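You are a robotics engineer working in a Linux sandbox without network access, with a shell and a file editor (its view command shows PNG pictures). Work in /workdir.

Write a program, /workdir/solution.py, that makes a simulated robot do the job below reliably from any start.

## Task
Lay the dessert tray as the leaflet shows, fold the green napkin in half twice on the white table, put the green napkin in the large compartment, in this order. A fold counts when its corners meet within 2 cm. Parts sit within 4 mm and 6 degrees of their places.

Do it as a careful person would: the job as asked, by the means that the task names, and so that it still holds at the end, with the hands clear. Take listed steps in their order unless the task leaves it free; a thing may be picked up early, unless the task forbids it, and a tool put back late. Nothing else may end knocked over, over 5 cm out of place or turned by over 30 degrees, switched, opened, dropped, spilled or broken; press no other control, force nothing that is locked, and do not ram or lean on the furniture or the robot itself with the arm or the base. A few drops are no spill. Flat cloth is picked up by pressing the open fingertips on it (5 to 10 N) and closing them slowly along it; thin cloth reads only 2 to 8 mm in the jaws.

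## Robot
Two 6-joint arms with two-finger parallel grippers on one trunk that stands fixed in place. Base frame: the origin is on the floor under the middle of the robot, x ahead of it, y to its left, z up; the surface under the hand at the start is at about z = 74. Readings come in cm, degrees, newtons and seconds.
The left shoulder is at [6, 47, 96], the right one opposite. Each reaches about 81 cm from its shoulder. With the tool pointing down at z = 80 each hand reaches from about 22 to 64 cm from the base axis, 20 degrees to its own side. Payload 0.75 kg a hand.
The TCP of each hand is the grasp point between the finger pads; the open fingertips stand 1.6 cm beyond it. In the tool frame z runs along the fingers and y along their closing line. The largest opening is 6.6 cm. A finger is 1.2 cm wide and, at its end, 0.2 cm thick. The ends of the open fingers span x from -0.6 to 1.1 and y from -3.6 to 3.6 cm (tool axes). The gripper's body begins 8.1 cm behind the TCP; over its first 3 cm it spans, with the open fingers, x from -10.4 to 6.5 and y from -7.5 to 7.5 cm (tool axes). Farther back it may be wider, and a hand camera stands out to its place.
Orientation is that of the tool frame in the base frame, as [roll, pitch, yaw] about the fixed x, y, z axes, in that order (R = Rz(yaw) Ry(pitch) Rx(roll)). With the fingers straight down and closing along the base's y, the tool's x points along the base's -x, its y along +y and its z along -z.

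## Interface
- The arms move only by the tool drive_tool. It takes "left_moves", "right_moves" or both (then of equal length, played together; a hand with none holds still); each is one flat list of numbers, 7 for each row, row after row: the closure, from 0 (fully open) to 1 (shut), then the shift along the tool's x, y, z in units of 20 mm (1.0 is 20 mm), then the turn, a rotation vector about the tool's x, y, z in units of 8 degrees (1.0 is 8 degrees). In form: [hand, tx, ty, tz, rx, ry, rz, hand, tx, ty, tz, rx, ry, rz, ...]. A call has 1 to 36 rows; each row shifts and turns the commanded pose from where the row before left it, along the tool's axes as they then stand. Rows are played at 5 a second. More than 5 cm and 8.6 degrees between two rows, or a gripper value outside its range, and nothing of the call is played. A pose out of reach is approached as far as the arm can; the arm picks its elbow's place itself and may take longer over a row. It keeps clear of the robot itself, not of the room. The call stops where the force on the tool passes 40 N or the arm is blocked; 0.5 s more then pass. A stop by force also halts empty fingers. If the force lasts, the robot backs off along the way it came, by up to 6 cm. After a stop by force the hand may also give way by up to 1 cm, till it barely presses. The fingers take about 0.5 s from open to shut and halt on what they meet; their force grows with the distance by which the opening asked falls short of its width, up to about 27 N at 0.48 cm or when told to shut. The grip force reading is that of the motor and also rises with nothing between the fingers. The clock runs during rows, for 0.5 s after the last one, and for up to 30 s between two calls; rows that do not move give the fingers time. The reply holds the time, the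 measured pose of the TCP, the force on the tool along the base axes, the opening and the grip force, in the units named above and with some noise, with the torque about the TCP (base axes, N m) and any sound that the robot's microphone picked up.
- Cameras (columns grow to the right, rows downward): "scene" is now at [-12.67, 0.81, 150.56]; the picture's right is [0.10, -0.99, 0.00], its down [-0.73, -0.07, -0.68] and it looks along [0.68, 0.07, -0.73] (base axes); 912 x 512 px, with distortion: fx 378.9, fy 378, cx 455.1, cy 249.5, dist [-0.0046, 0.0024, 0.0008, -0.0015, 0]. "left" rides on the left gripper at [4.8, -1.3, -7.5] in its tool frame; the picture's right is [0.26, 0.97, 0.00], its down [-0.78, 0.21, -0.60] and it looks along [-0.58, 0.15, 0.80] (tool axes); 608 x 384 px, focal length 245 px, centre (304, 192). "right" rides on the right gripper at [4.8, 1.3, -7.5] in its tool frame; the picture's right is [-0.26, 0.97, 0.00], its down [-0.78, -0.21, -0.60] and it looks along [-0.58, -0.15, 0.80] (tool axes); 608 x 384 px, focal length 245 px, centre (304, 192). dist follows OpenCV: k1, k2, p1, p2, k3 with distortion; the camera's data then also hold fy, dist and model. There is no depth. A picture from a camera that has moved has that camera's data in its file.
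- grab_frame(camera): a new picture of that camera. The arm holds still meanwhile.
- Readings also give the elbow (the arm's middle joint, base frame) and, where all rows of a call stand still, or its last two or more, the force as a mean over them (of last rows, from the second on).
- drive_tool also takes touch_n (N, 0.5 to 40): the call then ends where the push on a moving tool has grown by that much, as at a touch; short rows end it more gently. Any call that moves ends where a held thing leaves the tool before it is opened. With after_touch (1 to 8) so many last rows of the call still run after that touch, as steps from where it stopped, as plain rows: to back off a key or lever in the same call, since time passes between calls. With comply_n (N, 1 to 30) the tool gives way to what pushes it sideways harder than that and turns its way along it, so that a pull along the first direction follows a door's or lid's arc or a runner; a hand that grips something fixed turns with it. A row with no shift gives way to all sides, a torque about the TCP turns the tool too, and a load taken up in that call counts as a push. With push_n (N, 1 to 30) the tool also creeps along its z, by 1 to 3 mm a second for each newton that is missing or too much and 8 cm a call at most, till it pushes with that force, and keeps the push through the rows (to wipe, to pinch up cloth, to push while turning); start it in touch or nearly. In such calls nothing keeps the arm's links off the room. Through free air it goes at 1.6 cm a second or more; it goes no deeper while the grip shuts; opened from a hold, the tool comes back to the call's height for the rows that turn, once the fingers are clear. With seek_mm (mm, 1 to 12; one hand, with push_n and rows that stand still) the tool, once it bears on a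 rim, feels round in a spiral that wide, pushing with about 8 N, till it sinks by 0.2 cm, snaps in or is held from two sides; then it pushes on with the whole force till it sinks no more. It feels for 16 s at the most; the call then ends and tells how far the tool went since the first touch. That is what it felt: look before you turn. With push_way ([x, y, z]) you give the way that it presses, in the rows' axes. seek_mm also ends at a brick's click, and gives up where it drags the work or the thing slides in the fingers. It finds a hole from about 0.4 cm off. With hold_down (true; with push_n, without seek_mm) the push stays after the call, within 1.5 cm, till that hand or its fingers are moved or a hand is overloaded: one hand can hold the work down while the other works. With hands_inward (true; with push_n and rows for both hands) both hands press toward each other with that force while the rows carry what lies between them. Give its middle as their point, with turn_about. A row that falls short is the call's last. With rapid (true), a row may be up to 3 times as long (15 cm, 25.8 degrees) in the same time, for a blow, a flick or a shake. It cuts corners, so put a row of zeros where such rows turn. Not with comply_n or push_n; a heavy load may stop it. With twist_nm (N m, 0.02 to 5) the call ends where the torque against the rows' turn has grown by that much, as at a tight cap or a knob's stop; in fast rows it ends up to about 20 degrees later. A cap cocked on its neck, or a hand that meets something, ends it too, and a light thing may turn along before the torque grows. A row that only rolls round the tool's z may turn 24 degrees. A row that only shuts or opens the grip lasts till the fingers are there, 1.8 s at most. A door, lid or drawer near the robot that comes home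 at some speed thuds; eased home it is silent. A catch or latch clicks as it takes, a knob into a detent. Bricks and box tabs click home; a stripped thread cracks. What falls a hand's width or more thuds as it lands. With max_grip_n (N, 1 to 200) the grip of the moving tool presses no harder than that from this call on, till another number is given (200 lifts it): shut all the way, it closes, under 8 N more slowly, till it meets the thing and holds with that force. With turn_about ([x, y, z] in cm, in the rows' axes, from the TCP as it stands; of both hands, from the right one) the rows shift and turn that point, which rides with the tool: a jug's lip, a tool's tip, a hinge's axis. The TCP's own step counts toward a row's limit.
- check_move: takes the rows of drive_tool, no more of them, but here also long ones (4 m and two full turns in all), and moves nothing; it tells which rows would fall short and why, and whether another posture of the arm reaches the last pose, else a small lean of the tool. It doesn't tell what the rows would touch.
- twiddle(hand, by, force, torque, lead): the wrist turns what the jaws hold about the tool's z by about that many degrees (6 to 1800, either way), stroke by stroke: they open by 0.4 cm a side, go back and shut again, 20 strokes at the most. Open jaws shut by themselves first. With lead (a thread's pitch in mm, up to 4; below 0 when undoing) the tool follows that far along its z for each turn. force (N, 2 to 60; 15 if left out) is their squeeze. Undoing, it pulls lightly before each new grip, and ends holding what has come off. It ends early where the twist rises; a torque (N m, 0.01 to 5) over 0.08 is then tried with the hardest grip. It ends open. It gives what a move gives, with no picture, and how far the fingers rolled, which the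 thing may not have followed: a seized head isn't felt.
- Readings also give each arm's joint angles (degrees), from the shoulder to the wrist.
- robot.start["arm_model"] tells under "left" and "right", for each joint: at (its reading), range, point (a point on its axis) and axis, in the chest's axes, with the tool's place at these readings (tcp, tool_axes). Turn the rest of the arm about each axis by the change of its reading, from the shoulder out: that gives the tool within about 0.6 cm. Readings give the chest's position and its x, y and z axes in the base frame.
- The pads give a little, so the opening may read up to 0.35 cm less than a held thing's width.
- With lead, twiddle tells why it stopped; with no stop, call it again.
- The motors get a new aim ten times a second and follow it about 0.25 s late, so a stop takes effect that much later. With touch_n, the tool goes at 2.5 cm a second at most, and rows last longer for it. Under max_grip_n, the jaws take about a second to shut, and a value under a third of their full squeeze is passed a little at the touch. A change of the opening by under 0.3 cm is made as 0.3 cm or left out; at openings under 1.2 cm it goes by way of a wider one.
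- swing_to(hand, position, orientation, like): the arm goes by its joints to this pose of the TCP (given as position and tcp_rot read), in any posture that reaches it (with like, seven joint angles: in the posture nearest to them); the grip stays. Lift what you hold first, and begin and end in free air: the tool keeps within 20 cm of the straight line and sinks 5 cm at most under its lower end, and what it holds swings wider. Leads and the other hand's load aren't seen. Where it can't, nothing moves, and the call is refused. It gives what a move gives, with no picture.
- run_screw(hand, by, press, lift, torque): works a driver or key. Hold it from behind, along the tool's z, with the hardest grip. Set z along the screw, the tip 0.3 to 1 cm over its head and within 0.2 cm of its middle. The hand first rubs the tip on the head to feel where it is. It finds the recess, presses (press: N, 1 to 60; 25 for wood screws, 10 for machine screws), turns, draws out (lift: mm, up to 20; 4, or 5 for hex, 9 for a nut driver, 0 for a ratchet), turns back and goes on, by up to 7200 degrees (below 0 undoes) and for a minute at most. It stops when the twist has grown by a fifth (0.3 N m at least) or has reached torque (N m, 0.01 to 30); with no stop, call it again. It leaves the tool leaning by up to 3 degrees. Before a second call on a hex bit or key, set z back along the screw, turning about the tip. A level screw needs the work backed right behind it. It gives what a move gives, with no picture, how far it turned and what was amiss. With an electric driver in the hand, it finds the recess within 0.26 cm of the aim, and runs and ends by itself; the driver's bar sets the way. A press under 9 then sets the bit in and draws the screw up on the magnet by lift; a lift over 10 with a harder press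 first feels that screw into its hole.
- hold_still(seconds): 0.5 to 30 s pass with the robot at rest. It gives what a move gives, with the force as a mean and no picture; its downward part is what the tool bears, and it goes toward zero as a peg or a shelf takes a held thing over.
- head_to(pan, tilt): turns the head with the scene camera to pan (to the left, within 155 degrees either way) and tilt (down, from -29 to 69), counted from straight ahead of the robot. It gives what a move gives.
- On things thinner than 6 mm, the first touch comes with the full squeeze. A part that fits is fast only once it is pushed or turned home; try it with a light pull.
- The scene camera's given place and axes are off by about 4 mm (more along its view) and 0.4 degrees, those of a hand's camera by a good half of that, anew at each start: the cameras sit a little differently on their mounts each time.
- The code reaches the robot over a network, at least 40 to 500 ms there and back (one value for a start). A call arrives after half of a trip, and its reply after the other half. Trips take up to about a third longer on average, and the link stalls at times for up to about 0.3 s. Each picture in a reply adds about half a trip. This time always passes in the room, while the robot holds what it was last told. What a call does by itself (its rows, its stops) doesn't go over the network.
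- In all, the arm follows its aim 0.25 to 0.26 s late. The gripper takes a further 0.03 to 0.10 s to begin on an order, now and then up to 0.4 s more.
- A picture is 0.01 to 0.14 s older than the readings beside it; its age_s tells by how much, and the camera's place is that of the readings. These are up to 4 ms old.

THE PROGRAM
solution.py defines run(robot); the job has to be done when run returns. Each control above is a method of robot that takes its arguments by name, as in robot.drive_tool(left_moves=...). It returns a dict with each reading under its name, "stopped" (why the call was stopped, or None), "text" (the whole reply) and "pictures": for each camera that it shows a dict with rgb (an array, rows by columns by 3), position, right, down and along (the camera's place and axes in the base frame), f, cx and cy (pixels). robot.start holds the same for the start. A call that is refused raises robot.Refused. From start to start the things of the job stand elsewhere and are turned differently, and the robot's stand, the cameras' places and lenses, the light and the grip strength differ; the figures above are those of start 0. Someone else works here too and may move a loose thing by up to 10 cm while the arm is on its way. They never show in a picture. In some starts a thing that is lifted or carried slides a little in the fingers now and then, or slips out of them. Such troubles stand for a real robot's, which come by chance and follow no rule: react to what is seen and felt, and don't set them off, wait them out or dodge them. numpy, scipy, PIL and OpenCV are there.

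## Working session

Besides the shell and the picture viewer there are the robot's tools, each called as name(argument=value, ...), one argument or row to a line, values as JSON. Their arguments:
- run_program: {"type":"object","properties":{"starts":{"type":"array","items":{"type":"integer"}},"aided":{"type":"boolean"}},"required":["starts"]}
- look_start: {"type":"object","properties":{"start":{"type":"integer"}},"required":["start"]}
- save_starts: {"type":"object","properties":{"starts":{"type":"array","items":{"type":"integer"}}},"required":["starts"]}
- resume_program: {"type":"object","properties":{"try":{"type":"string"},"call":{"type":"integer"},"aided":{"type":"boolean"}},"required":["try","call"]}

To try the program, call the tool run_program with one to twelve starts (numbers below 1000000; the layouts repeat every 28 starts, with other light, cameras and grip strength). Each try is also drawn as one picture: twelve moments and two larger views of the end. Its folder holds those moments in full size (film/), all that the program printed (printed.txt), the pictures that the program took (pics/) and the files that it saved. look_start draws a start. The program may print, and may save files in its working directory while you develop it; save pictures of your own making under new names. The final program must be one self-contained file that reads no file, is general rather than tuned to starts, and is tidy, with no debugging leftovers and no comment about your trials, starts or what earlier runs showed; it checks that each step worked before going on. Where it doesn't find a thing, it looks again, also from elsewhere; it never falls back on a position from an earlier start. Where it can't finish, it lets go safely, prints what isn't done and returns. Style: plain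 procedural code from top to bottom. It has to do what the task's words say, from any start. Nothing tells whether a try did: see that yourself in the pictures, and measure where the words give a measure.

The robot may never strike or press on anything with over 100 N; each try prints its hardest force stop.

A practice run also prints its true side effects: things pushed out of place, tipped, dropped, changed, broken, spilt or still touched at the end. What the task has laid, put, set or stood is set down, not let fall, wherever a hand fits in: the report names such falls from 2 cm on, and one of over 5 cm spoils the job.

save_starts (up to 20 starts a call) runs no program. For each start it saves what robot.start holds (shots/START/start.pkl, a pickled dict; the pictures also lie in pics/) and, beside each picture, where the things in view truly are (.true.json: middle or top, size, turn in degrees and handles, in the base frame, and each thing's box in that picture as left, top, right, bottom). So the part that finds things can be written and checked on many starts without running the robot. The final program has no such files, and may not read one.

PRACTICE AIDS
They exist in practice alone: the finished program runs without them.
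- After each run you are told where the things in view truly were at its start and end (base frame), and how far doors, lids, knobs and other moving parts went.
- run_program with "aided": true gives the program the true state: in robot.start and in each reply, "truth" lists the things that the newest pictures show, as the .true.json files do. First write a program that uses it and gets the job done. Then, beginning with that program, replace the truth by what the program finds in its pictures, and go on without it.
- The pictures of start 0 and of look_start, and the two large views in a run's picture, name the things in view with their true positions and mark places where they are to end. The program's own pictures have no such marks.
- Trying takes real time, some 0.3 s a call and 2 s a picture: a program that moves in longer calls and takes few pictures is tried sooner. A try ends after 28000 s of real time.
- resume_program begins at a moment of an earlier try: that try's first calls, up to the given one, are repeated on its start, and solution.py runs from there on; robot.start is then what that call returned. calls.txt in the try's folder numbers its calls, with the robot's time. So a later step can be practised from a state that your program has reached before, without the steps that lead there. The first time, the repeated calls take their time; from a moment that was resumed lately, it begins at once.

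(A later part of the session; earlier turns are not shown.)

```bash
cd /workdir; cat dev/p2_see.py
```

```text
# ---------------------------------------------------------------- pictures

# A finger's two outline edges, from its tip backward: tool x, distance from the gripping face, tool z.
FINGER_EDGES = np.array([[[0.854, 0.174, 1.6], [1.457, 1.478, -1.4]],
                         [[-0.102, -0.007, 1.6], [-1.161, 0.284, -1.4]]])


def given_axes(shot):
    u, _, v = np.linalg.svd(np.column_stack([shot["right"], shot["down"], shot["along"]]))
    return u @ v


def prepare(camera, shot):
    """A picture without distortion and colour cast, in which the table's brightness is about 1."""
    lens = np.array([[shot["f"], 0, shot["cx"] - 0.5], [0, shot.get("fy", shot["f"]), shot["cy"] - 0.5],
                     [0, 0, 1]])
    rgb = np.asarray(shot["rgb"], np.float32)
    if shot.get("dist") is not None:
        maps = cv2.initUndistortRectifyMap(lens, np.array(shot["dist"], float), None, lens,
                                           rgb.shape[1::-1], cv2.CV_32FC1)
        rgb = np.clip(cv2.remap(rgb, *maps, cv2.INTER_CUBIC, borderMode=cv2.BORDER_REPLICATE), 0, 255)
    rgb = cv2.GaussianBlur(rgb, (0, 0), 0.7)
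    some = rgb[::4, ::4].reshape(-1, 3)
    pale = some[(some.min(1) > 0.62 * some.max(1)) & (some[:, 1] > 80) & (some.max(1) < 250)]
    if len(pale) > 300:
        S["white"][camera] = np.median(pale[pale[:, 1] >= np.median(pale[:, 1])], axis=0)
    rgb = rgb / S["white"][camera]
    red, green, blue = np.moveaxis(np.log(rgb + 0.06), 2, 0)
    pic = {"camera": camera, "lens": lens, "rgb": rgb, "light": rgb @ np.float32([0.3, 0.6, 0.1]),
           "warm": red - blue, "rosy": red + blue - 2 * green, "green": green - np.maximum(red, blue - 0.1),
           "given": (np.array(shot["position"], float), given_axes(shot))}
    pic["vivid"], pic["hue"] = cv2.cartToPolar(pic["warm"], pic["rosy"], angleInDegrees=True)
    pic["wood"] = ((pic["warm"] > 0.2) & (green - blue > 0.07) & (pic["light"] < 0.45 + pic["warm"])).astype(np.float32)
    pic["fingers"] = np.zeros(rgb.shape[:2], np.float32)
    if camera in SIDE:
        offset, turn = S["mount"][camera]
        R = pic["given"][1] @ turn.T
        pic["joints"], pic["gap"] = inverse(camera, pic["given"][0] - R @ offset, R), width(camera)
        for side in (-1, 1):
            (a, a2), (b, b2) = project(pic, finger_edges(pic, side), mount(camera, S["error"][camera]))
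            wedge = np.int32([a + 900 * unit(a2 - a), a, b, b + 900 * unit(b2 - b)])
            cv2.fillPoly(pic["fingers"], [wedge], 1.0)
            cv2.line(pic["fingers"], np.int32(a + 165 * unit(a2 - a)).tolist(), wedge[0].tolist(), 1.0, 60)
        pic["fingers"] = cv2.dilate(pic["fingers"], np.ones((5, 5)))
    pic["eye"] = eye(pic, S["error"][camera])
    return pic


def look(camera):
    return prepare(camera, S["robot"].grab_frame(camera=camera)["pictures"][camera])


def mount(hand, error):
    """A hand camera's true place and axes in its tool frame."""
    offset, turn = S["mount"][hand]
    return offset + error[6:9], rot_vec(error[9:12]) @ turn


def eye(pic, error):
    """The true place and axes of the camera that took the picture."""
    if pic["camera"] not in SIDE:
        return pic["given"][0] + error[:3], rot_vec(error[3:]) @ pic["given"][1]
    p, R = forward(pic["camera"], pic["joints"] + error[:6])
    offset, turn = mount(pic["camera"], error)
    return p + R @ offset, R @ turn


def project(pic, points, view=None):
    place, axes = pic["eye"] if view is None else view
    q = (points - place) @ axes @ pic["lens"].T
    return np.where(q[..., 2:] > 0.5, q[..., :2] / np.maximum(q[..., 2:], 0.5), -1e4)


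def on_level(pic, pixels, z, view=None):
    """Where the rays through the pixels reach the height z."""
    place, axes = pic["eye"] if view is None else view
    pixels = np.asarray(pixels, float)
    rays = np.concatenate([pixels, np.ones_like(pixels[..., :1])], -1) @ (axes @ np.linalg.inv(pic["lens"])).T
    return place + rays * (z - place[2]) / np.minimum(rays[..., 2:], -1e-3)


def sample(layer, pixels, outside=0.0):
    return ndimage.map_coordinates(layer, [pixels[..., 1], pixels[..., 0]], order=1, cval=outside)


def across(pic, points, along, outward, view=None):
    """Pixels of points on an edge, the edge's outward normals there and the pixels to a cm outward."""
    pixels = project(pic, points, view)
    run = unit(project(pic, points + 0.05 * along, view) - pixels)
    normals = np.stack([run[:, 1], -run[:, 0]], 1)
    scale = np.sum((project(pic, points + 0.05 * outward, view) - pixels) * normals, 1) / 0.05
    return pixels, normals * np.sign(scale)[:, None], abs(scale)


def snap(pixels, normals, reach, response, least):
    """Shift each pixel along its normal to where response(pixels) peaks; also which of them found one."""
    steps = np.arange(-reach, reach + 0.1, 0.5)
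    values = response(pixels[:, None] + steps[:, None] * normals[:, None])
    best, each = values.argmax(1), np.arange(len(pixels))
    k = np.clip(best, 1, len(steps) - 2)
    before, peak, after = values[each, k - 1], values[each, k], values[each, k + 1]
    shift = steps[k] + np.clip(0.25 * (before - after) / np.minimum(before + after - 2 * peak, -1e-6), -1, 1)
    return pixels + shift[:, None] * normals, (k == best) & (peak > least)


def finger_edges(pic, side):
    return (FINGER_EDGES + [0, pic["gap"] / 2, 0]) * [1, side, 1]


def match_fingers(pics, reach=18):
    """Points on the fingers' edges (tool frame), with the pixels and normals at which they are seen."""
    pic, light = pics[0], np.mean([p["light"] for p in pics], axis=0)
    points, along, outward = [], [], []
    for side in (-1, 1):
        edges = finger_edges(pic, side)
        for edge, other in (edges, edges[::-1]):
            for t in np.linspace(0.1, 0.9, 6):
                points.append(edge[0] + t * (edge[1] - edge[0]))
                along.append(edge[1] - edge[0])
                outward.append(edge[1] - other[1])
    view = mount(pic["camera"], S["error"][pic["camera"]])
    pixels, normals, _ = across(pic, np.array(points), np.array(along), np.array(outward), view)
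    n = normals[:, None]
    pixels, ok = snap(pixels, normals, reach,
                      lambda q: (sample(light, q + n) - sample(light, q - n))
                      * (sample(light, q - 3 * n) < 0.5), 0.06)
    return np.array(points)[ok], pixels[ok], normals[ok]


# ---------------------------------------------------------------- the tray

TRAY_HALF = np.array([11.3, 18.5])
TRAY_FLOOR = 0.6
RINGS = [(-7.0, 3.0, 1.11, 0.4), (0.5, 2.405, 1.11, 0.4), (7.4, 2.117, 0.81, 0.2)]   # u, radius, top, width
RING_ROW = -8.52
COMPARTMENT = np.array([0.0, 7.2, TRAY_FLOOR])
RIM_TOP, RIM_FOOT = -1, -2


def tray_outline():
    """Points on the tray's ridges and outer edges (tray frame), their normals and each ridge's width."""
    rows = []
    for u, radius, top, wide in RINGS:
        for a in np.arange(0, 360, 12):
            rows.append([*([u, RING_ROW, top] + radius * rot_z(a)[:, 0]), *rot_z(a)[:, 0], wide])
    lines = [((-9.5, -3.785, 1.77), (9.5, -3.785, 1.77), (0, 1, 0), 0.6, 20)]
    for s in (-1, 1):
        v = -15.01 + 2.05 * s
        lines.append(((-6, v, 0.79), (6, v, 0.79), (0, 1, 0), 0.25, 14))
        lines.append(((6.94 * s, -16.4, 0.79), (6.94 * s, -13.6, 0.79), (1, 0, 0), 0.25, 5))
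        for kind, z, inset in ((RIM_TOP, 1.64, 0.0), (RIM_FOOT, 0.1, 0.17)):
            u, v = s * (TRAY_HALF - inset)
            lines.append(((u, -16.5, z), (u, 16.5, z), (s, 0, 0), kind, 28))
            lines.append(((-9.3, v, z), (9.3, v, z), (0, s, 0), kind, 16))
    for a, b, normal, kind, count in lines:
        rows += [[*point, *normal, kind] for point in np.linspace(a, b, count)]
    rows = np.array(rows, float)
    return rows[:, :3], rows[:, 3:6], rows[:, 6]


TRAY_POINTS, TRAY_NORMALS, TRAY_KINDS = tray_outline()


def from_tray(points, tray=None):
    tray = S["tray"] if tray is None else tray
    return np.asarray(points, float) @ rot_z(tray[2]).T + at(tray, TABLE)


def in_tray(points):
    return (np.asarray(points, float) - at(S["tray"], TABLE)) @ rot_z(S["tray"][2])


def match_tray(pic, view, tray, reach):
    """The tray's points that the picture shows, with the pixels and normals at which it shows them."""
    points, outward = from_tray(TRAY_POINTS, tray), TRAY_NORMALS @ rot_z(tray[2]).T
    pixels, normals, scale = across(pic, points, np.cross(outward, UP), outward, view)
    facing = np.sum((view[0] - points) * outward, 1) / (view[0][2] - TABLE)
    shown = (TRAY_KINDS > 0) | np.where(TRAY_KINDS == RIM_TOP, facing < 0, facing > 0.25)
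    light, wood, n = pic["light"], pic["wood"], normals[:, None]
    crest = np.clip(0.3 * TRAY_KINDS * scale, 0, 5)[:, None, None] * n
    flank = np.clip(0.5 * TRAY_KINDS * scale + 1.2, 1.5, 8)[:, None, None] * n

    def response(q):
        a, b = (sample(light, q + s * crest) - sample(light, q + s * flank) for s in (-1, 1))
        ridge = (np.minimum(a, b) / 2 + (a + b) / 4) / (sample(light, q) + 0.03)
        ridge *= sample(wood, q + flank) * sample(wood, q - flank)
        rim = (sample(light, q + n) - sample(light, q - n)) * 0.5
        rim *= sample(wood, q - 4 * n) * (1 - sample(wood, q + 4 * n, 1))
        return np.where(TRAY_KINDS[:, None] > 0, ridge, rim) * (sample(pic["fingers"], q, 1) == 0)

    pixels, ok = snap(pixels, normals, reach, response, 0.03)
    return TRAY_POINTS[ok & shown], pixels[ok & shown], normals[ok & shown]


def misfit(pic, view, points, pixels, normals):
    return np.sum((project(pic, points, view) - pixels) * normals, 1)


def tamed(residuals, scale):
    """Residuals whose squares grow only slowly beyond scale, so that wrong matches count little."""
    return np.sign(residuals) * scale * np.sqrt(np.log1p((residuals / scale) ** 2))


def fit_tray(pic, tray, reaches, slack=(1e-3, 1e-3), view=None):
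    """Fit the tray's place and turn; the camera may give way by slack (cm, degrees)."""
    place, axes = pic["eye"] if view is None else view
    x = np.zeros(9)
    spread = np.repeat([3.0, *slack], 3)

    def view_of(x):
        return place + x[3:6], rot_vec(x[6:]) @ axes

    for reach in reaches:
        points, pixels, normals = match_tray(pic, view_of(x), tray + x[:3], reach)

        def residuals(x):
            off = misfit(pic, view_of(x), from_tray(points, tray + x[:3]), pixels, normals)
            return np.r_[tamed(off, reach / 5), x / spread]

        fit = least_squares(residuals, x, max_nfev=15)
        x = fit.x
    good = abs(fit.fun[:-9]) < reach / 4
    return tray + x[:3], view_of(x), (points[good], pixels[good], normals[good])


CELL = 0.25                                     # cm to a cell of the maps of the table
MAP_ORIGIN = np.array([15.0, -75.0])
MAP_XY = MAP_ORIGIN + CELL * np.stack(np.mgrid[:340, :620], -1)


def from_above(pic, layer, z, outside=0.0):
    """A layer of the picture as a map of the level z; rows run along x, columns along y."""
    return sample(layer.astype(np.float32), project(pic, np.dstack([MAP_XY, np.full(MAP_XY.shape[:2], z)])),
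                  outside)


def find_tray(pic):
    """Search the scene picture for the tray; None if it is not seen."""
    wood = ndimage.binary_opening(from_above(pic, pic["wood"], TABLE + 1) > 0.5, iterations=2)
    labels, count = ndimage.label(ndimage.binary_fill_holes(wood))
    fits = []
    for k in 1 + np.flatnonzero(np.bincount(labels.ravel(), minlength=count + 1)[1:] * CELL ** 2 > 350):
        middle, size, turn = cv2.minAreaRect(MAP_XY[labels == k].astype(np.float32))
        if abs(np.sort(size) - 2 * TRAY_HALF - 1).max() < 4:
            for half_turn in (0, 180):
                guess = np.array([*middle, wrap(turn + half_turn + 90 * (size[0] > size[1]))])
                tray, _, matches = fit_tray(pic, guess, (6, 4, 2.5), (0.1, 0.1))
                fits.append((len(matches[0]), list(tray)))
    return np.array(max(fits)[1]) if fits and max(fits)[0] > 60 else None


def sight_tray(pic):
    """Match the tray in a hand camera's picture whose axes may be off by several degrees."""
    grid = np.stack(np.mgrid[4:pic["light"].shape[1]:8, 4:pic["light"].shape[0]:8], -1).reshape(-1, 2)
    grid = grid[sample(pic["fingers"], grid) == 0]
    wood, (place, axes) = sample(pic["wood"], grid) > 0.5, pic["eye"]

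    def overlap(turn):
        seen = in_tray(on_level(pic, grid, TABLE + 1, (place, axes @ rot_vec(turn))))
        return np.sum((abs(seen[:, :2]) < TRAY_HALF + 0.2).all(1) == wood)

    turn = max(itertools.product(range(-8, 9, 2), range(-8, 9, 2), range(-6, 7, 3)), key=overlap)
    return fit_tray(pic, S["tray"], (14, 10, 7, 5, 3, 2.5), (0.5, 3), (place, axes @ rot_vec(turn)))[2]
```

```bash
cd /workdir; cat dev/p3_parts.py
```

```text
# ---------------------------------------------------------------- the parts

def turned(*profile):
    """Points on a round body with the given (radius, height) profile."""
    return np.array([rot_z(a) @ [r, 0, z] for r, z in profile for a in range(0, 360, 10)])


HANDLE = np.array([[u, s * v, z] for u in (-6.05, 0.65) for s in (-1, 1)
                   for v, z in ((0.45, 0.0), (0.6, 0.15), (0.6, 0.75), (0.45, 0.9))])

NAPKIN, TRAY, GLASS, CHERRY, JUG, LID, MACARON, SPOON = (
    "green napkin", "dessert tray", "mousse glass", "cherry", "cream jug", "jug lid", "macaron", "small spoon")

# In the leaflet's order. pieces: convex bodies that together make up the coloured outline (for the glass, the
# mousse's top and the rim through which it is seen); place: where the foot goes, on the tray or on another
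# part; hold: the point that the fingers take, where the part is so wide; bite: how far the tips pass it.
PARTS = {
    GLASS: dict(hue=(8, 33), radius=2.8, height=6.4, pieces=[turned((2.53, 5.35)), turned((2.62, 6.4))],
                on=TRAY, place=(-7.0, RING_ROW, TRAY_FLOOR), hold=(0, 0, 4.8), wide=5.6, bite=1.3, squeeze=22),
    CHERRY: dict(hue=(33, 58), radius=1.15, height=2.0,
                 pieces=[turned((0.55, 0), (0.95, 0.4), (1.13, 1), (0.95, 1.6), (0.45, 2))],
                 on=GLASS, place=(0, 0, 5.5), hold=(0, 0, 1.0), wide=2.3, bite=0.55, squeeze=8),
    JUG: dict(hue=(171, 205), radius=2.1, height=5.0,
              pieces=[turned((1.9, 0), (2.1, 1.5), (2.1, 2.6), (1.75, 4.2)), turned((1.75, 4.2), (1.9, 5))],
              on=TRAY, place=(0.5, RING_ROW, TRAY_FLOOR), hold=(0, 0, 2.4), wide=4.2, bite=1.0, squeeze=20),
    LID: dict(hue=(171, 205), radius=1.9, height=2.7,
              pieces=[turned((1.9, 0.7), (1.9, 0.9), (0.6, 1.3)), turned((1.3, 0), (1.4, 0.7)),
                      turned((0.55, 1.3), (0.75, 2.3), (0.45, 2.7))],
              on=JUG, place=(0, 0, 4.2), hold=(0, 0, 2.25), wide=1.5, bite=0.6, squeeze=14),
    MACARON: dict(hue=(58, 95), radius=1.7, height=2.0,
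                  pieces=[turned((1.3, 0), (1.7, 0.4), (1.7, 1.55), (1.2, 1.95))],
                  on=TRAY, place=(7.4, RING_ROW, TRAY_FLOOR), hold=(0, 0, 1.15), wide=3.4, bite=0.65, squeeze=8),
    SPOON: dict(hue=(145, 172), radius=1.2, height=1.1, pieces=[HANDLE],
                on=TRAY, place=(0.0, -15.0, TRAY_FLOOR), hold=(-2.2, 0, 0.55), wide=1.2, bite=0.4, squeeze=20),
}


def colour_mask(pic, name, leeway=0, vivid=0.25):
    """The pixels that have the part's hue."""
    low, high = PARTS[name]["hue"]
    return ((pic["hue"] > low - leeway) & (pic["hue"] < high + leeway) & (pic["vivid"] > vivid)
            & (pic["green"] < 0.02) & (pic["fingers"] == 0))


def standing(place, yaw=0.0):
    """The pose of an upright part whose foot is at that place."""
    return np.array(place, float), rot_z(yaw)


def hulls(pic, name, pose):
    """Each piece's outline in the picture: its pixels and the points of the part that they show."""
    found = []
    for piece in PARTS[name]["pieces"]:
        pixels = project(pic, pose[0] + piece @ pose[1].T).astype(np.float32)
        order = cv2.convexHull(pixels, returnPoints=False).ravel()
        found.append((pixels[order], piece[order]))
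    return found


def silhouette(pic, name, pose):
    masks = [cv2.fillConvexPoly(np.zeros(pic["light"].shape, np.uint8), np.int32(np.round(pixels * 8)), 1, shift=3)
             for pixels, _ in hulls(pic, name, pose)]
    return np.min(masks, 0) if name == GLASS else np.max(masks, 0)


def match_part(pic, name, pose, reach):
    """Points on the part's outline, the pixels and normals at which they are seen, and how many are in view."""
    outlines, points, normals = hulls(pic, name, pose), [], []
    inward = -1 if name == GLASS else 1
    for pixels, piece in outlines[1:] if name == JUG else outlines:
        pixels, piece = np.vstack([pixels, pixels[0]]), np.vstack([piece, piece[0]])
        run = np.diff(pixels, axis=0)
        length = np.r_[0, np.cumsum(norm(run) + 1e-6)]
        for t in np.linspace(0, length[-1], 48, endpoint=False):
            k = np.searchsorted(length, t, "right") - 1
            share = (t - length[k]) / (length[k + 1] - length[k])
            pixel = (pixels[k] + share * run[k]).tolist()
            if all(inward * cv2.pointPolygonTest(other, pixel, True) < 0.1 for other, _ in outlines):
                points.append(piece[k] + share * (piece[k + 1] - piece[k]))
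                normals.append([run[k, 1], -run[k, 0]])
    if name == JUG:                             # its glazed belly mirrors the ground, but its mouth stands out
        rays = np.array([rot_z(heading(pose[1].T @ (pic["eye"][0] - pose[0])) + a)[:, 0] for a in range(-64, 65, 8)])
        mouth = 1.55 * rays + 5 * UP
        points += list(mouth)
        normals += list(across(pic, pose[0] + mouth @ pose[1].T, np.cross(rays, UP) @ pose[1].T, -rays @ pose[1].T)[1])
    points, normals = np.array(points), unit(np.array(normals, float))
    pixels, n = project(pic, pose[0] + points @ pose[1].T), normals[:, None]
    in_view = sample(pic["fingers"], pixels + 3 * normals, 1) == 0
    mask = colour_mask(pic, name, 0 if name == GLASS else 10, 0.25 if name == GLASS else 0.15).astype(np.float32)
    tint = mask if name == GLASS else pic["rosy"] if name in (CHERRY, MACARON) else -pic["warm"]
    if name == MACARON:                         # its filling is no part of the outline
        tint = cv2.morphologyEx(tint, cv2.MORPH_CLOSE, np.ones((17, 17)))

    def response(q):
        step = norm(np.stack([sample(c, q + n) - sample(c, q - n) for c in np.moveaxis(pic["rgb"], 2, 0)], -1))
        fading = np.clip((sample(tint, q - 2.5 * n) - sample(tint, q + 2.5 * n)) / 0.15 - 0.5, 0, 1)
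        return step * fading * sample(mask, q - 2.5 * n) * (sample(pic["fingers"], q + 3 * n, 1) == 0)

    pixels, ok = snap(pixels, normals, reach, response, 0.012)
    return (points[ok], pixels[ok], normals[ok]), max(in_view.sum(), 12)


def fit_part(pics, name, pose, spread, reaches=(1.0, 0.5, 0.3, 0.15), axes=np.eye(3)):
    """Fit a part's outline; it may shift and turn by spread along and about the axes. Also tells how well."""
    middle = np.array(PARTS[name]["hold"], float)
    centre = pose[0] + pose[1] @ middle
    scale = pics[0]["lens"][0, 0] / norm(centre - pics[0]["eye"][0])
    x, spread = np.zeros(6), np.maximum(spread, 1e-3)

    def pose_of(x):
        R = rot_vec(axes @ x[3:]) @ pose[1]
        return centre + axes @ x[:3] - R @ middle, R

    for reach in np.maximum(np.array(reaches) * scale, 2.5):
        matches = [match_part(pic, name, pose_of(x), reach) for pic in pics]

        def residuals(x):
            p, R = pose_of(x)
            off = [misfit(pic, pic["eye"], p + points @ R.T, pixels, normals)
                   for pic, ((points, pixels, normals), _) in zip(pics, matches)]
            return np.r_[tamed(np.concatenate(off), reach / 4) / 2, x / spread]

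        fit = least_squares(residuals, x, x_scale=spread, max_nfev=15)
        x = fit.x
    return pose_of(x), np.sum(abs(fit.fun[:-6]) < reach / 6) / sum(expected for _, expected in matches)


def on_table(name):
    """How far a part that stands on a level may be from where it is thought to be."""
    return [1.0, 1.0, 0.1, 0, 0, 10.0 if name == SPOON else 0]


def bowl_contrast(pic, pose):
    """How much the strip beyond the spoon's handle differs from the ground to both sides of it."""
    def strip(v):
        points = [(u, v * (1 if u < 2.6 else 2), 0.6) for u in np.linspace(1.0, 5.6, 30)]
        return sample(pic["light"], project(pic, pose[0] + points @ pose[1].T), np.nan)

    left, right = strip(0.9), strip(-0.9)
    middle = np.array([strip(v) for v in np.linspace(-0.55, 0.55, 9)])
    differs = np.maximum(np.minimum(left, right) - middle, middle - np.maximum(left, right)).max(0)
    return np.mean(np.clip(np.nan_to_num(differs), 0, 0.15))


def find_spout(pic, pose):
    """The heading of the jug's spout, and whether it was seen or only must be where the body hides it."""
    angles = np.arange(360.0)
    rays = np.array([rot_z(a)[:, 0] for a in angles])
    pixels = project(pic, pose[0] + 4.95 * UP + rays[:, None] * np.linspace(1.85, 2.5, 14)[:, None])
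    blue = np.clip(-sample(pic["warm"], pixels) / 0.2 - 0.75, 0, 1)
    extent = np.minimum.accumulate(blue, axis=1).sum(1) * 0.05
    covered = np.maximum(pic["fingers"], silhouette(pic, JUG, pose))
    hidden = sample(covered, pixels[:, 6:], 1).max(1) > 0.5
    shown = ndimage.gaussian_filter1d(1.0 - hidden, 25, mode="wrap")
    extent = np.where(hidden, 0, extent - ndimage.gaussian_filter1d(extent * ~hidden, 25, mode="wrap") / (shown + 1e-6))
    bump = ndimage.gaussian_filter1d(extent, 7, mode="wrap")
    peak = bump.argmax()
    S["bump"] = bump[peak]
    if bump[peak] > 0.06 and not hidden[abs(wrap(angles - peak)) < 14].any():
        return angles[peak], True
    return angles[peak] if bump[peak] > 0.06 else heading(pic["eye"][0] - pose[0]), False


def search_part(pic, name, mask):
    """The pose at which the part's silhouette fits the mask best, and the fit from 0 to 1."""
    labels, _ = ndimage.label(mask)
    middle = np.vstack(PARTS[name]["pieces"]).mean(0)
    best = 0.0, None
    for k, box in enumerate(ndimage.find_objects(labels), 1):
        rows, columns = np.nonzero(labels[box] == k)
        pixel = np.array([columns.mean() + box[1].start, rows.mean() + box[0].start])
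        centre = on_level(pic, pixel, TABLE + middle[2])
        if len(rows) < 20 or norm(centre[:2] - [50, 0]) > 75:
            continue
        for yaw in range(0, 180, 10) if name == SPOON else [0]:
            shape = silhouette(pic, name, standing(centre - rot_z(yaw) @ middle, yaw))
            x, y, w, h = cv2.boundingRect(shape)
            rim = max(2, int(0.2 * np.sqrt(shape.sum())))
            inner = np.pad(shape[y:y + h, x:x + w], rim)
            band = ndimage.binary_dilation(inner, iterations=rim) - inner.astype(float)
            kernel = inner / max(inner.sum(), 1) - 0.8 * band / max(band.sum(), 1)
            anchor = np.clip(np.round(pixel).astype(int) - [x, y] + rim, 0, np.array(kernel.shape[::-1]) - 1)
            scores = cv2.filter2D((labels[box] == k).astype(float), -1, kernel, anchor=anchor.tolist(),
                                  borderType=cv2.BORDER_CONSTANT)
            if scores.max() > best[0]:
                row, column = np.unravel_index(scores.argmax(), scores.shape)
                found = on_level(pic, [column + box[1].start, row + box[0].start], TABLE + middle[2])
                best = scores.max(), standing(found - rot_z(yaw) @ middle, yaw)
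    if best[1] is None:
        return None, 0.0
    pose, _ = fit_part([pic], name, best[1], np.multiply(on_table(name), [1, 1, 0, 1, 1, 1]), (0.6, 0.3))
    if name == SPOON:
        other = pose[0] + 2 * pose[1] @ at(middle, 0), pose[1] @ rot_z(180)
        pose = max(pose, other, key=lambda pose: bowl_contrast(pic, pose))
    return pose, best[0]


# ---------------------------------------------------------------- the table as a whole

# The leaflet's drawings, the three dark ones first, from the middle of its lower edge.
DRAWINGS = np.array([(0, 13.4, 22.8), (0, -0.3, 5.7), (0, -13.2, 5.3), (0, -2.5, 22.4), (0, -16, 22.1),
                     (0, 12.7, 13.8), (0, -0.4, 13.7), (0, -11.7, 14.1), (0, 12.2, 5.8)])


def pixel_grid(pic):
    return np.stack(np.meshgrid(*map(np.arange, pic["light"].shape[::-1])), -1)


def find_table_edge(pic):
    """The x at which the table's top begins."""
    light = from_above(pic, pic["light"], TABLE)[:88, (MAP_XY[0, :, 1] > -10) & (MAP_XY[0, :, 1] < 45)]
    rise = np.median(light[2:] - light[:-2], axis=1)
    steep = np.flatnonzero(rise > min(0.05, rise.max() / 2))
    return MAP_XY[steep[-1], 0, 0]


def find_leaflet(pic):
    """The middle and heading of the leaflet's lower edge, from the pattern of its brown drawings."""
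    ink = np.clip(pic["warm"], 0, 0.8) - np.log(pic["light"] + 0.06) * (pic["warm"] > 0.2)
    size = pic["lens"][0, 0] / 110
    spots = cv2.GaussianBlur(ink, (0, 0), 1.5 * size) - cv2.GaussianBlur(ink, (0, 0), 5 * size)
    feet = np.stack(np.mgrid[48:88:0.5, -30:50:0.5, TABLE:TABLE + 1], -1).reshape(-1, 1, 3)
    best = 0.2, None
    for facing in range(-24, 25):
        seen = sample(spots, project(pic, feet + DRAWINGS @ (rot_z(facing) @ rot_y(28)).T))
        scores = seen[:, :3].min(1) / 2 + seen.mean(1)
        if scores.max() > best[0]:
            best = scores.max(), at(feet[scores.argmax(), 0], facing)
    return best[1]


def before_leaflet(points):
    """How far points lie in front of the leaflet's lower edge or to its side."""
    local = (points[..., :2] - S["leaflet"][:2]) @ rot_z(S["leaflet"][2])[:2, :2]
    return np.maximum(-local[..., 0], abs(local[..., 1]) - 21 - 0.3 * np.maximum(local[..., 0], 0))


def on_tray(place):
    return (abs(in_tray(place)[:2]) < TRAY_HALF).all()


def level(name, place):
    """The height of the part's foot when it stands at that place."""
    ground, under = TABLE + TRAY_FLOOR * on_tray(place), S["parts"].get(PARTS[name]["on"])
    return ground + (PARTS[name]["place"][2] if under and norm(under[0][:2] - place[:2]) < 1.8 else 0)


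def find_parts(pic, names):
    """Search a picture for these parts, on the table or lying loose in the tray."""
    ground = on_level(pic, pixel_grid(pic), TABLE + 2)
    free = (before_leaflet(ground) > -2) & (ground[..., 0] > S["edge"] - 3) & (abs(ground[..., 1]) < 66)
    free &= ground[..., 0] < S["edge"] + 60
    for name, pose in S["parts"].items():
        if name not in names:
            free &= cv2.dilate(silhouette(pic, name, pose), np.ones((5, 5))) == 0
    found = {}
    for name in sorted(names, key=lambda name: -PARTS[name]["height"]):
        mask = ndimage.binary_closing(colour_mask(pic, name, 2) & free, np.ones((3, 3)), 5 if name == JUG else 1)
        pose, score = search_part(pic, name, ndimage.binary_fill_holes(mask))
        S.setdefault("scores", {})[name] = score
        if score > 0.5:
            ray = (pic["eye"][0] - pose[0]) / (pic["eye"][0][2] - TABLE)
            feet = [pose[0] + z * ray for z in (TRAY_FLOOR + PARTS[name]["place"][2], TRAY_FLOOR)]
            found[name] = next((p for p in feet if abs(level(name, p) - p[2]) < 0.1), pose[0]), pose[1]
            free &= cv2.dilate(silhouette(pic, name, pose), np.ones((3, 3))) == 0
    return found


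# ---------------------------------------------------------------- calibration

def adjust(pics, sightings):
    """Find the errors of arms and cameras, and the places of things, that explain all that was seen.

    A sighting is a picture's number, a thing's name and the thing's matches in that picture.
    """
    own = {hand: [pic for pic in pics if pic["camera"] == hand] for hand in SIDE}
    fingers = {hand: match_fingers(own[hand]) for hand in SIDE if own[hand]}
    things = {TRAY: standing(at(S["tray"], TABLE), S["tray"][2]), **S["parts"]}
    spread = np.r_[[0.5] * 3, [0.4] * 3, ARM_ERRORS, ARM_ERRORS, [3.0] * 3 * len(things)]

    def unpack(x):
        poses = {name: (p + at(move, 0), rot_z(move[2]) @ R if name in (TRAY, SPOON) else R)
                 for (name, (p, R)), move in zip(things.items(), x[44:].reshape(-1, 3))}
        return {"scene": x[:6], "left": x[6:25], "right": x[25:44]}, poses

    def residuals(x):
        (error, poses), rows = unpack(x), [x / spread]
        views = [eye(pic, error[pic["camera"]]) for pic in pics]
        for k, name, (points, pixels, normals) in sightings:
            off = misfit(pics[k], views[k], poses[name][0] + points @ poses[name][1].T, pixels, normals)
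            rows.append(tamed(off, scale) * (0.8 if name == TRAY else 0.4))
        for hand, edges in fingers.items():
            rows.append(tamed(misfit(own[hand][0], mount(hand, error[hand]), *edges), scale))
        return np.concatenate(rows)

    x = np.r_[S["error"]["scene"], S["error"]["left"], S["error"]["right"], np.zeros(3 * len(things))]
    for scale in (10.0, 3.0, 1.0):
        x = least_squares(residuals, x, x_scale=spread, max_nfev=8).x
    S["error"], S["parts"] = unpack(x)
    p, R = S["parts"].pop(TRAY)
    S["tray"] = np.r_[p[:2], heading(R[:, 0])]
    for pic in pics:
        pic["eye"] = eye(pic, S["error"][pic["camera"]])


def calibrate(pics):
    """Calibrate both arms and all cameras on pictures of the tray, the first from the scene camera."""
    matches = [fit_tray(pics[0], S["tray"], (2.5,), (0.1, 0.1))[2]] + [sight_tray(pic) for pic in pics[1:]]
    adjust(pics, [(k, TRAY, m) for k, m in enumerate(matches) if len(m[0]) > 60])
    S["edge"], S["leaflet"] = find_table_edge(pics[0]), find_leaflet(pics[0])
    S["parts"] = find_parts(pics[0], PARTS)
    sightings = []
    for k, pic in enumerate(pics):
        sightings.append((k, TRAY, match_tray(pic, pic["eye"], S["tray"], 3)))
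        for name, pose in S["parts"].items():
            if sample(pic["fingers"], project(pic, pose[0][None]), 1)[0] == 0:
                seen, fit = fit_part([pic], name, pose, on_table(name), (1.2, 0.4))
                if fit > 0.6:
                    sightings.append((k, name, match_part(pic, name, seen, 2.5)[0]))
    adjust(pics, sightings)


def begin(robot):
    S.clear()
    S.update(robot=robot, reply=robot.start, mount={}, lead={}, closure={}, parts={}, error={"scene": np.zeros(6)},
             white={camera: np.float32([180, 180, 180]) for camera in ("scene", *SIDE)})
    for hand in SIDE:
        S["lead"][hand], S["closure"][hand], S["error"][hand] = np.zeros(6), 0.0, NO_ERROR
        (p, R), shot = tcp(hand), robot.start["pictures"][hand]
        S["mount"][hand] = R.T @ (np.array(shot["position"]) - p), R.T @ given_axes(shot)
```

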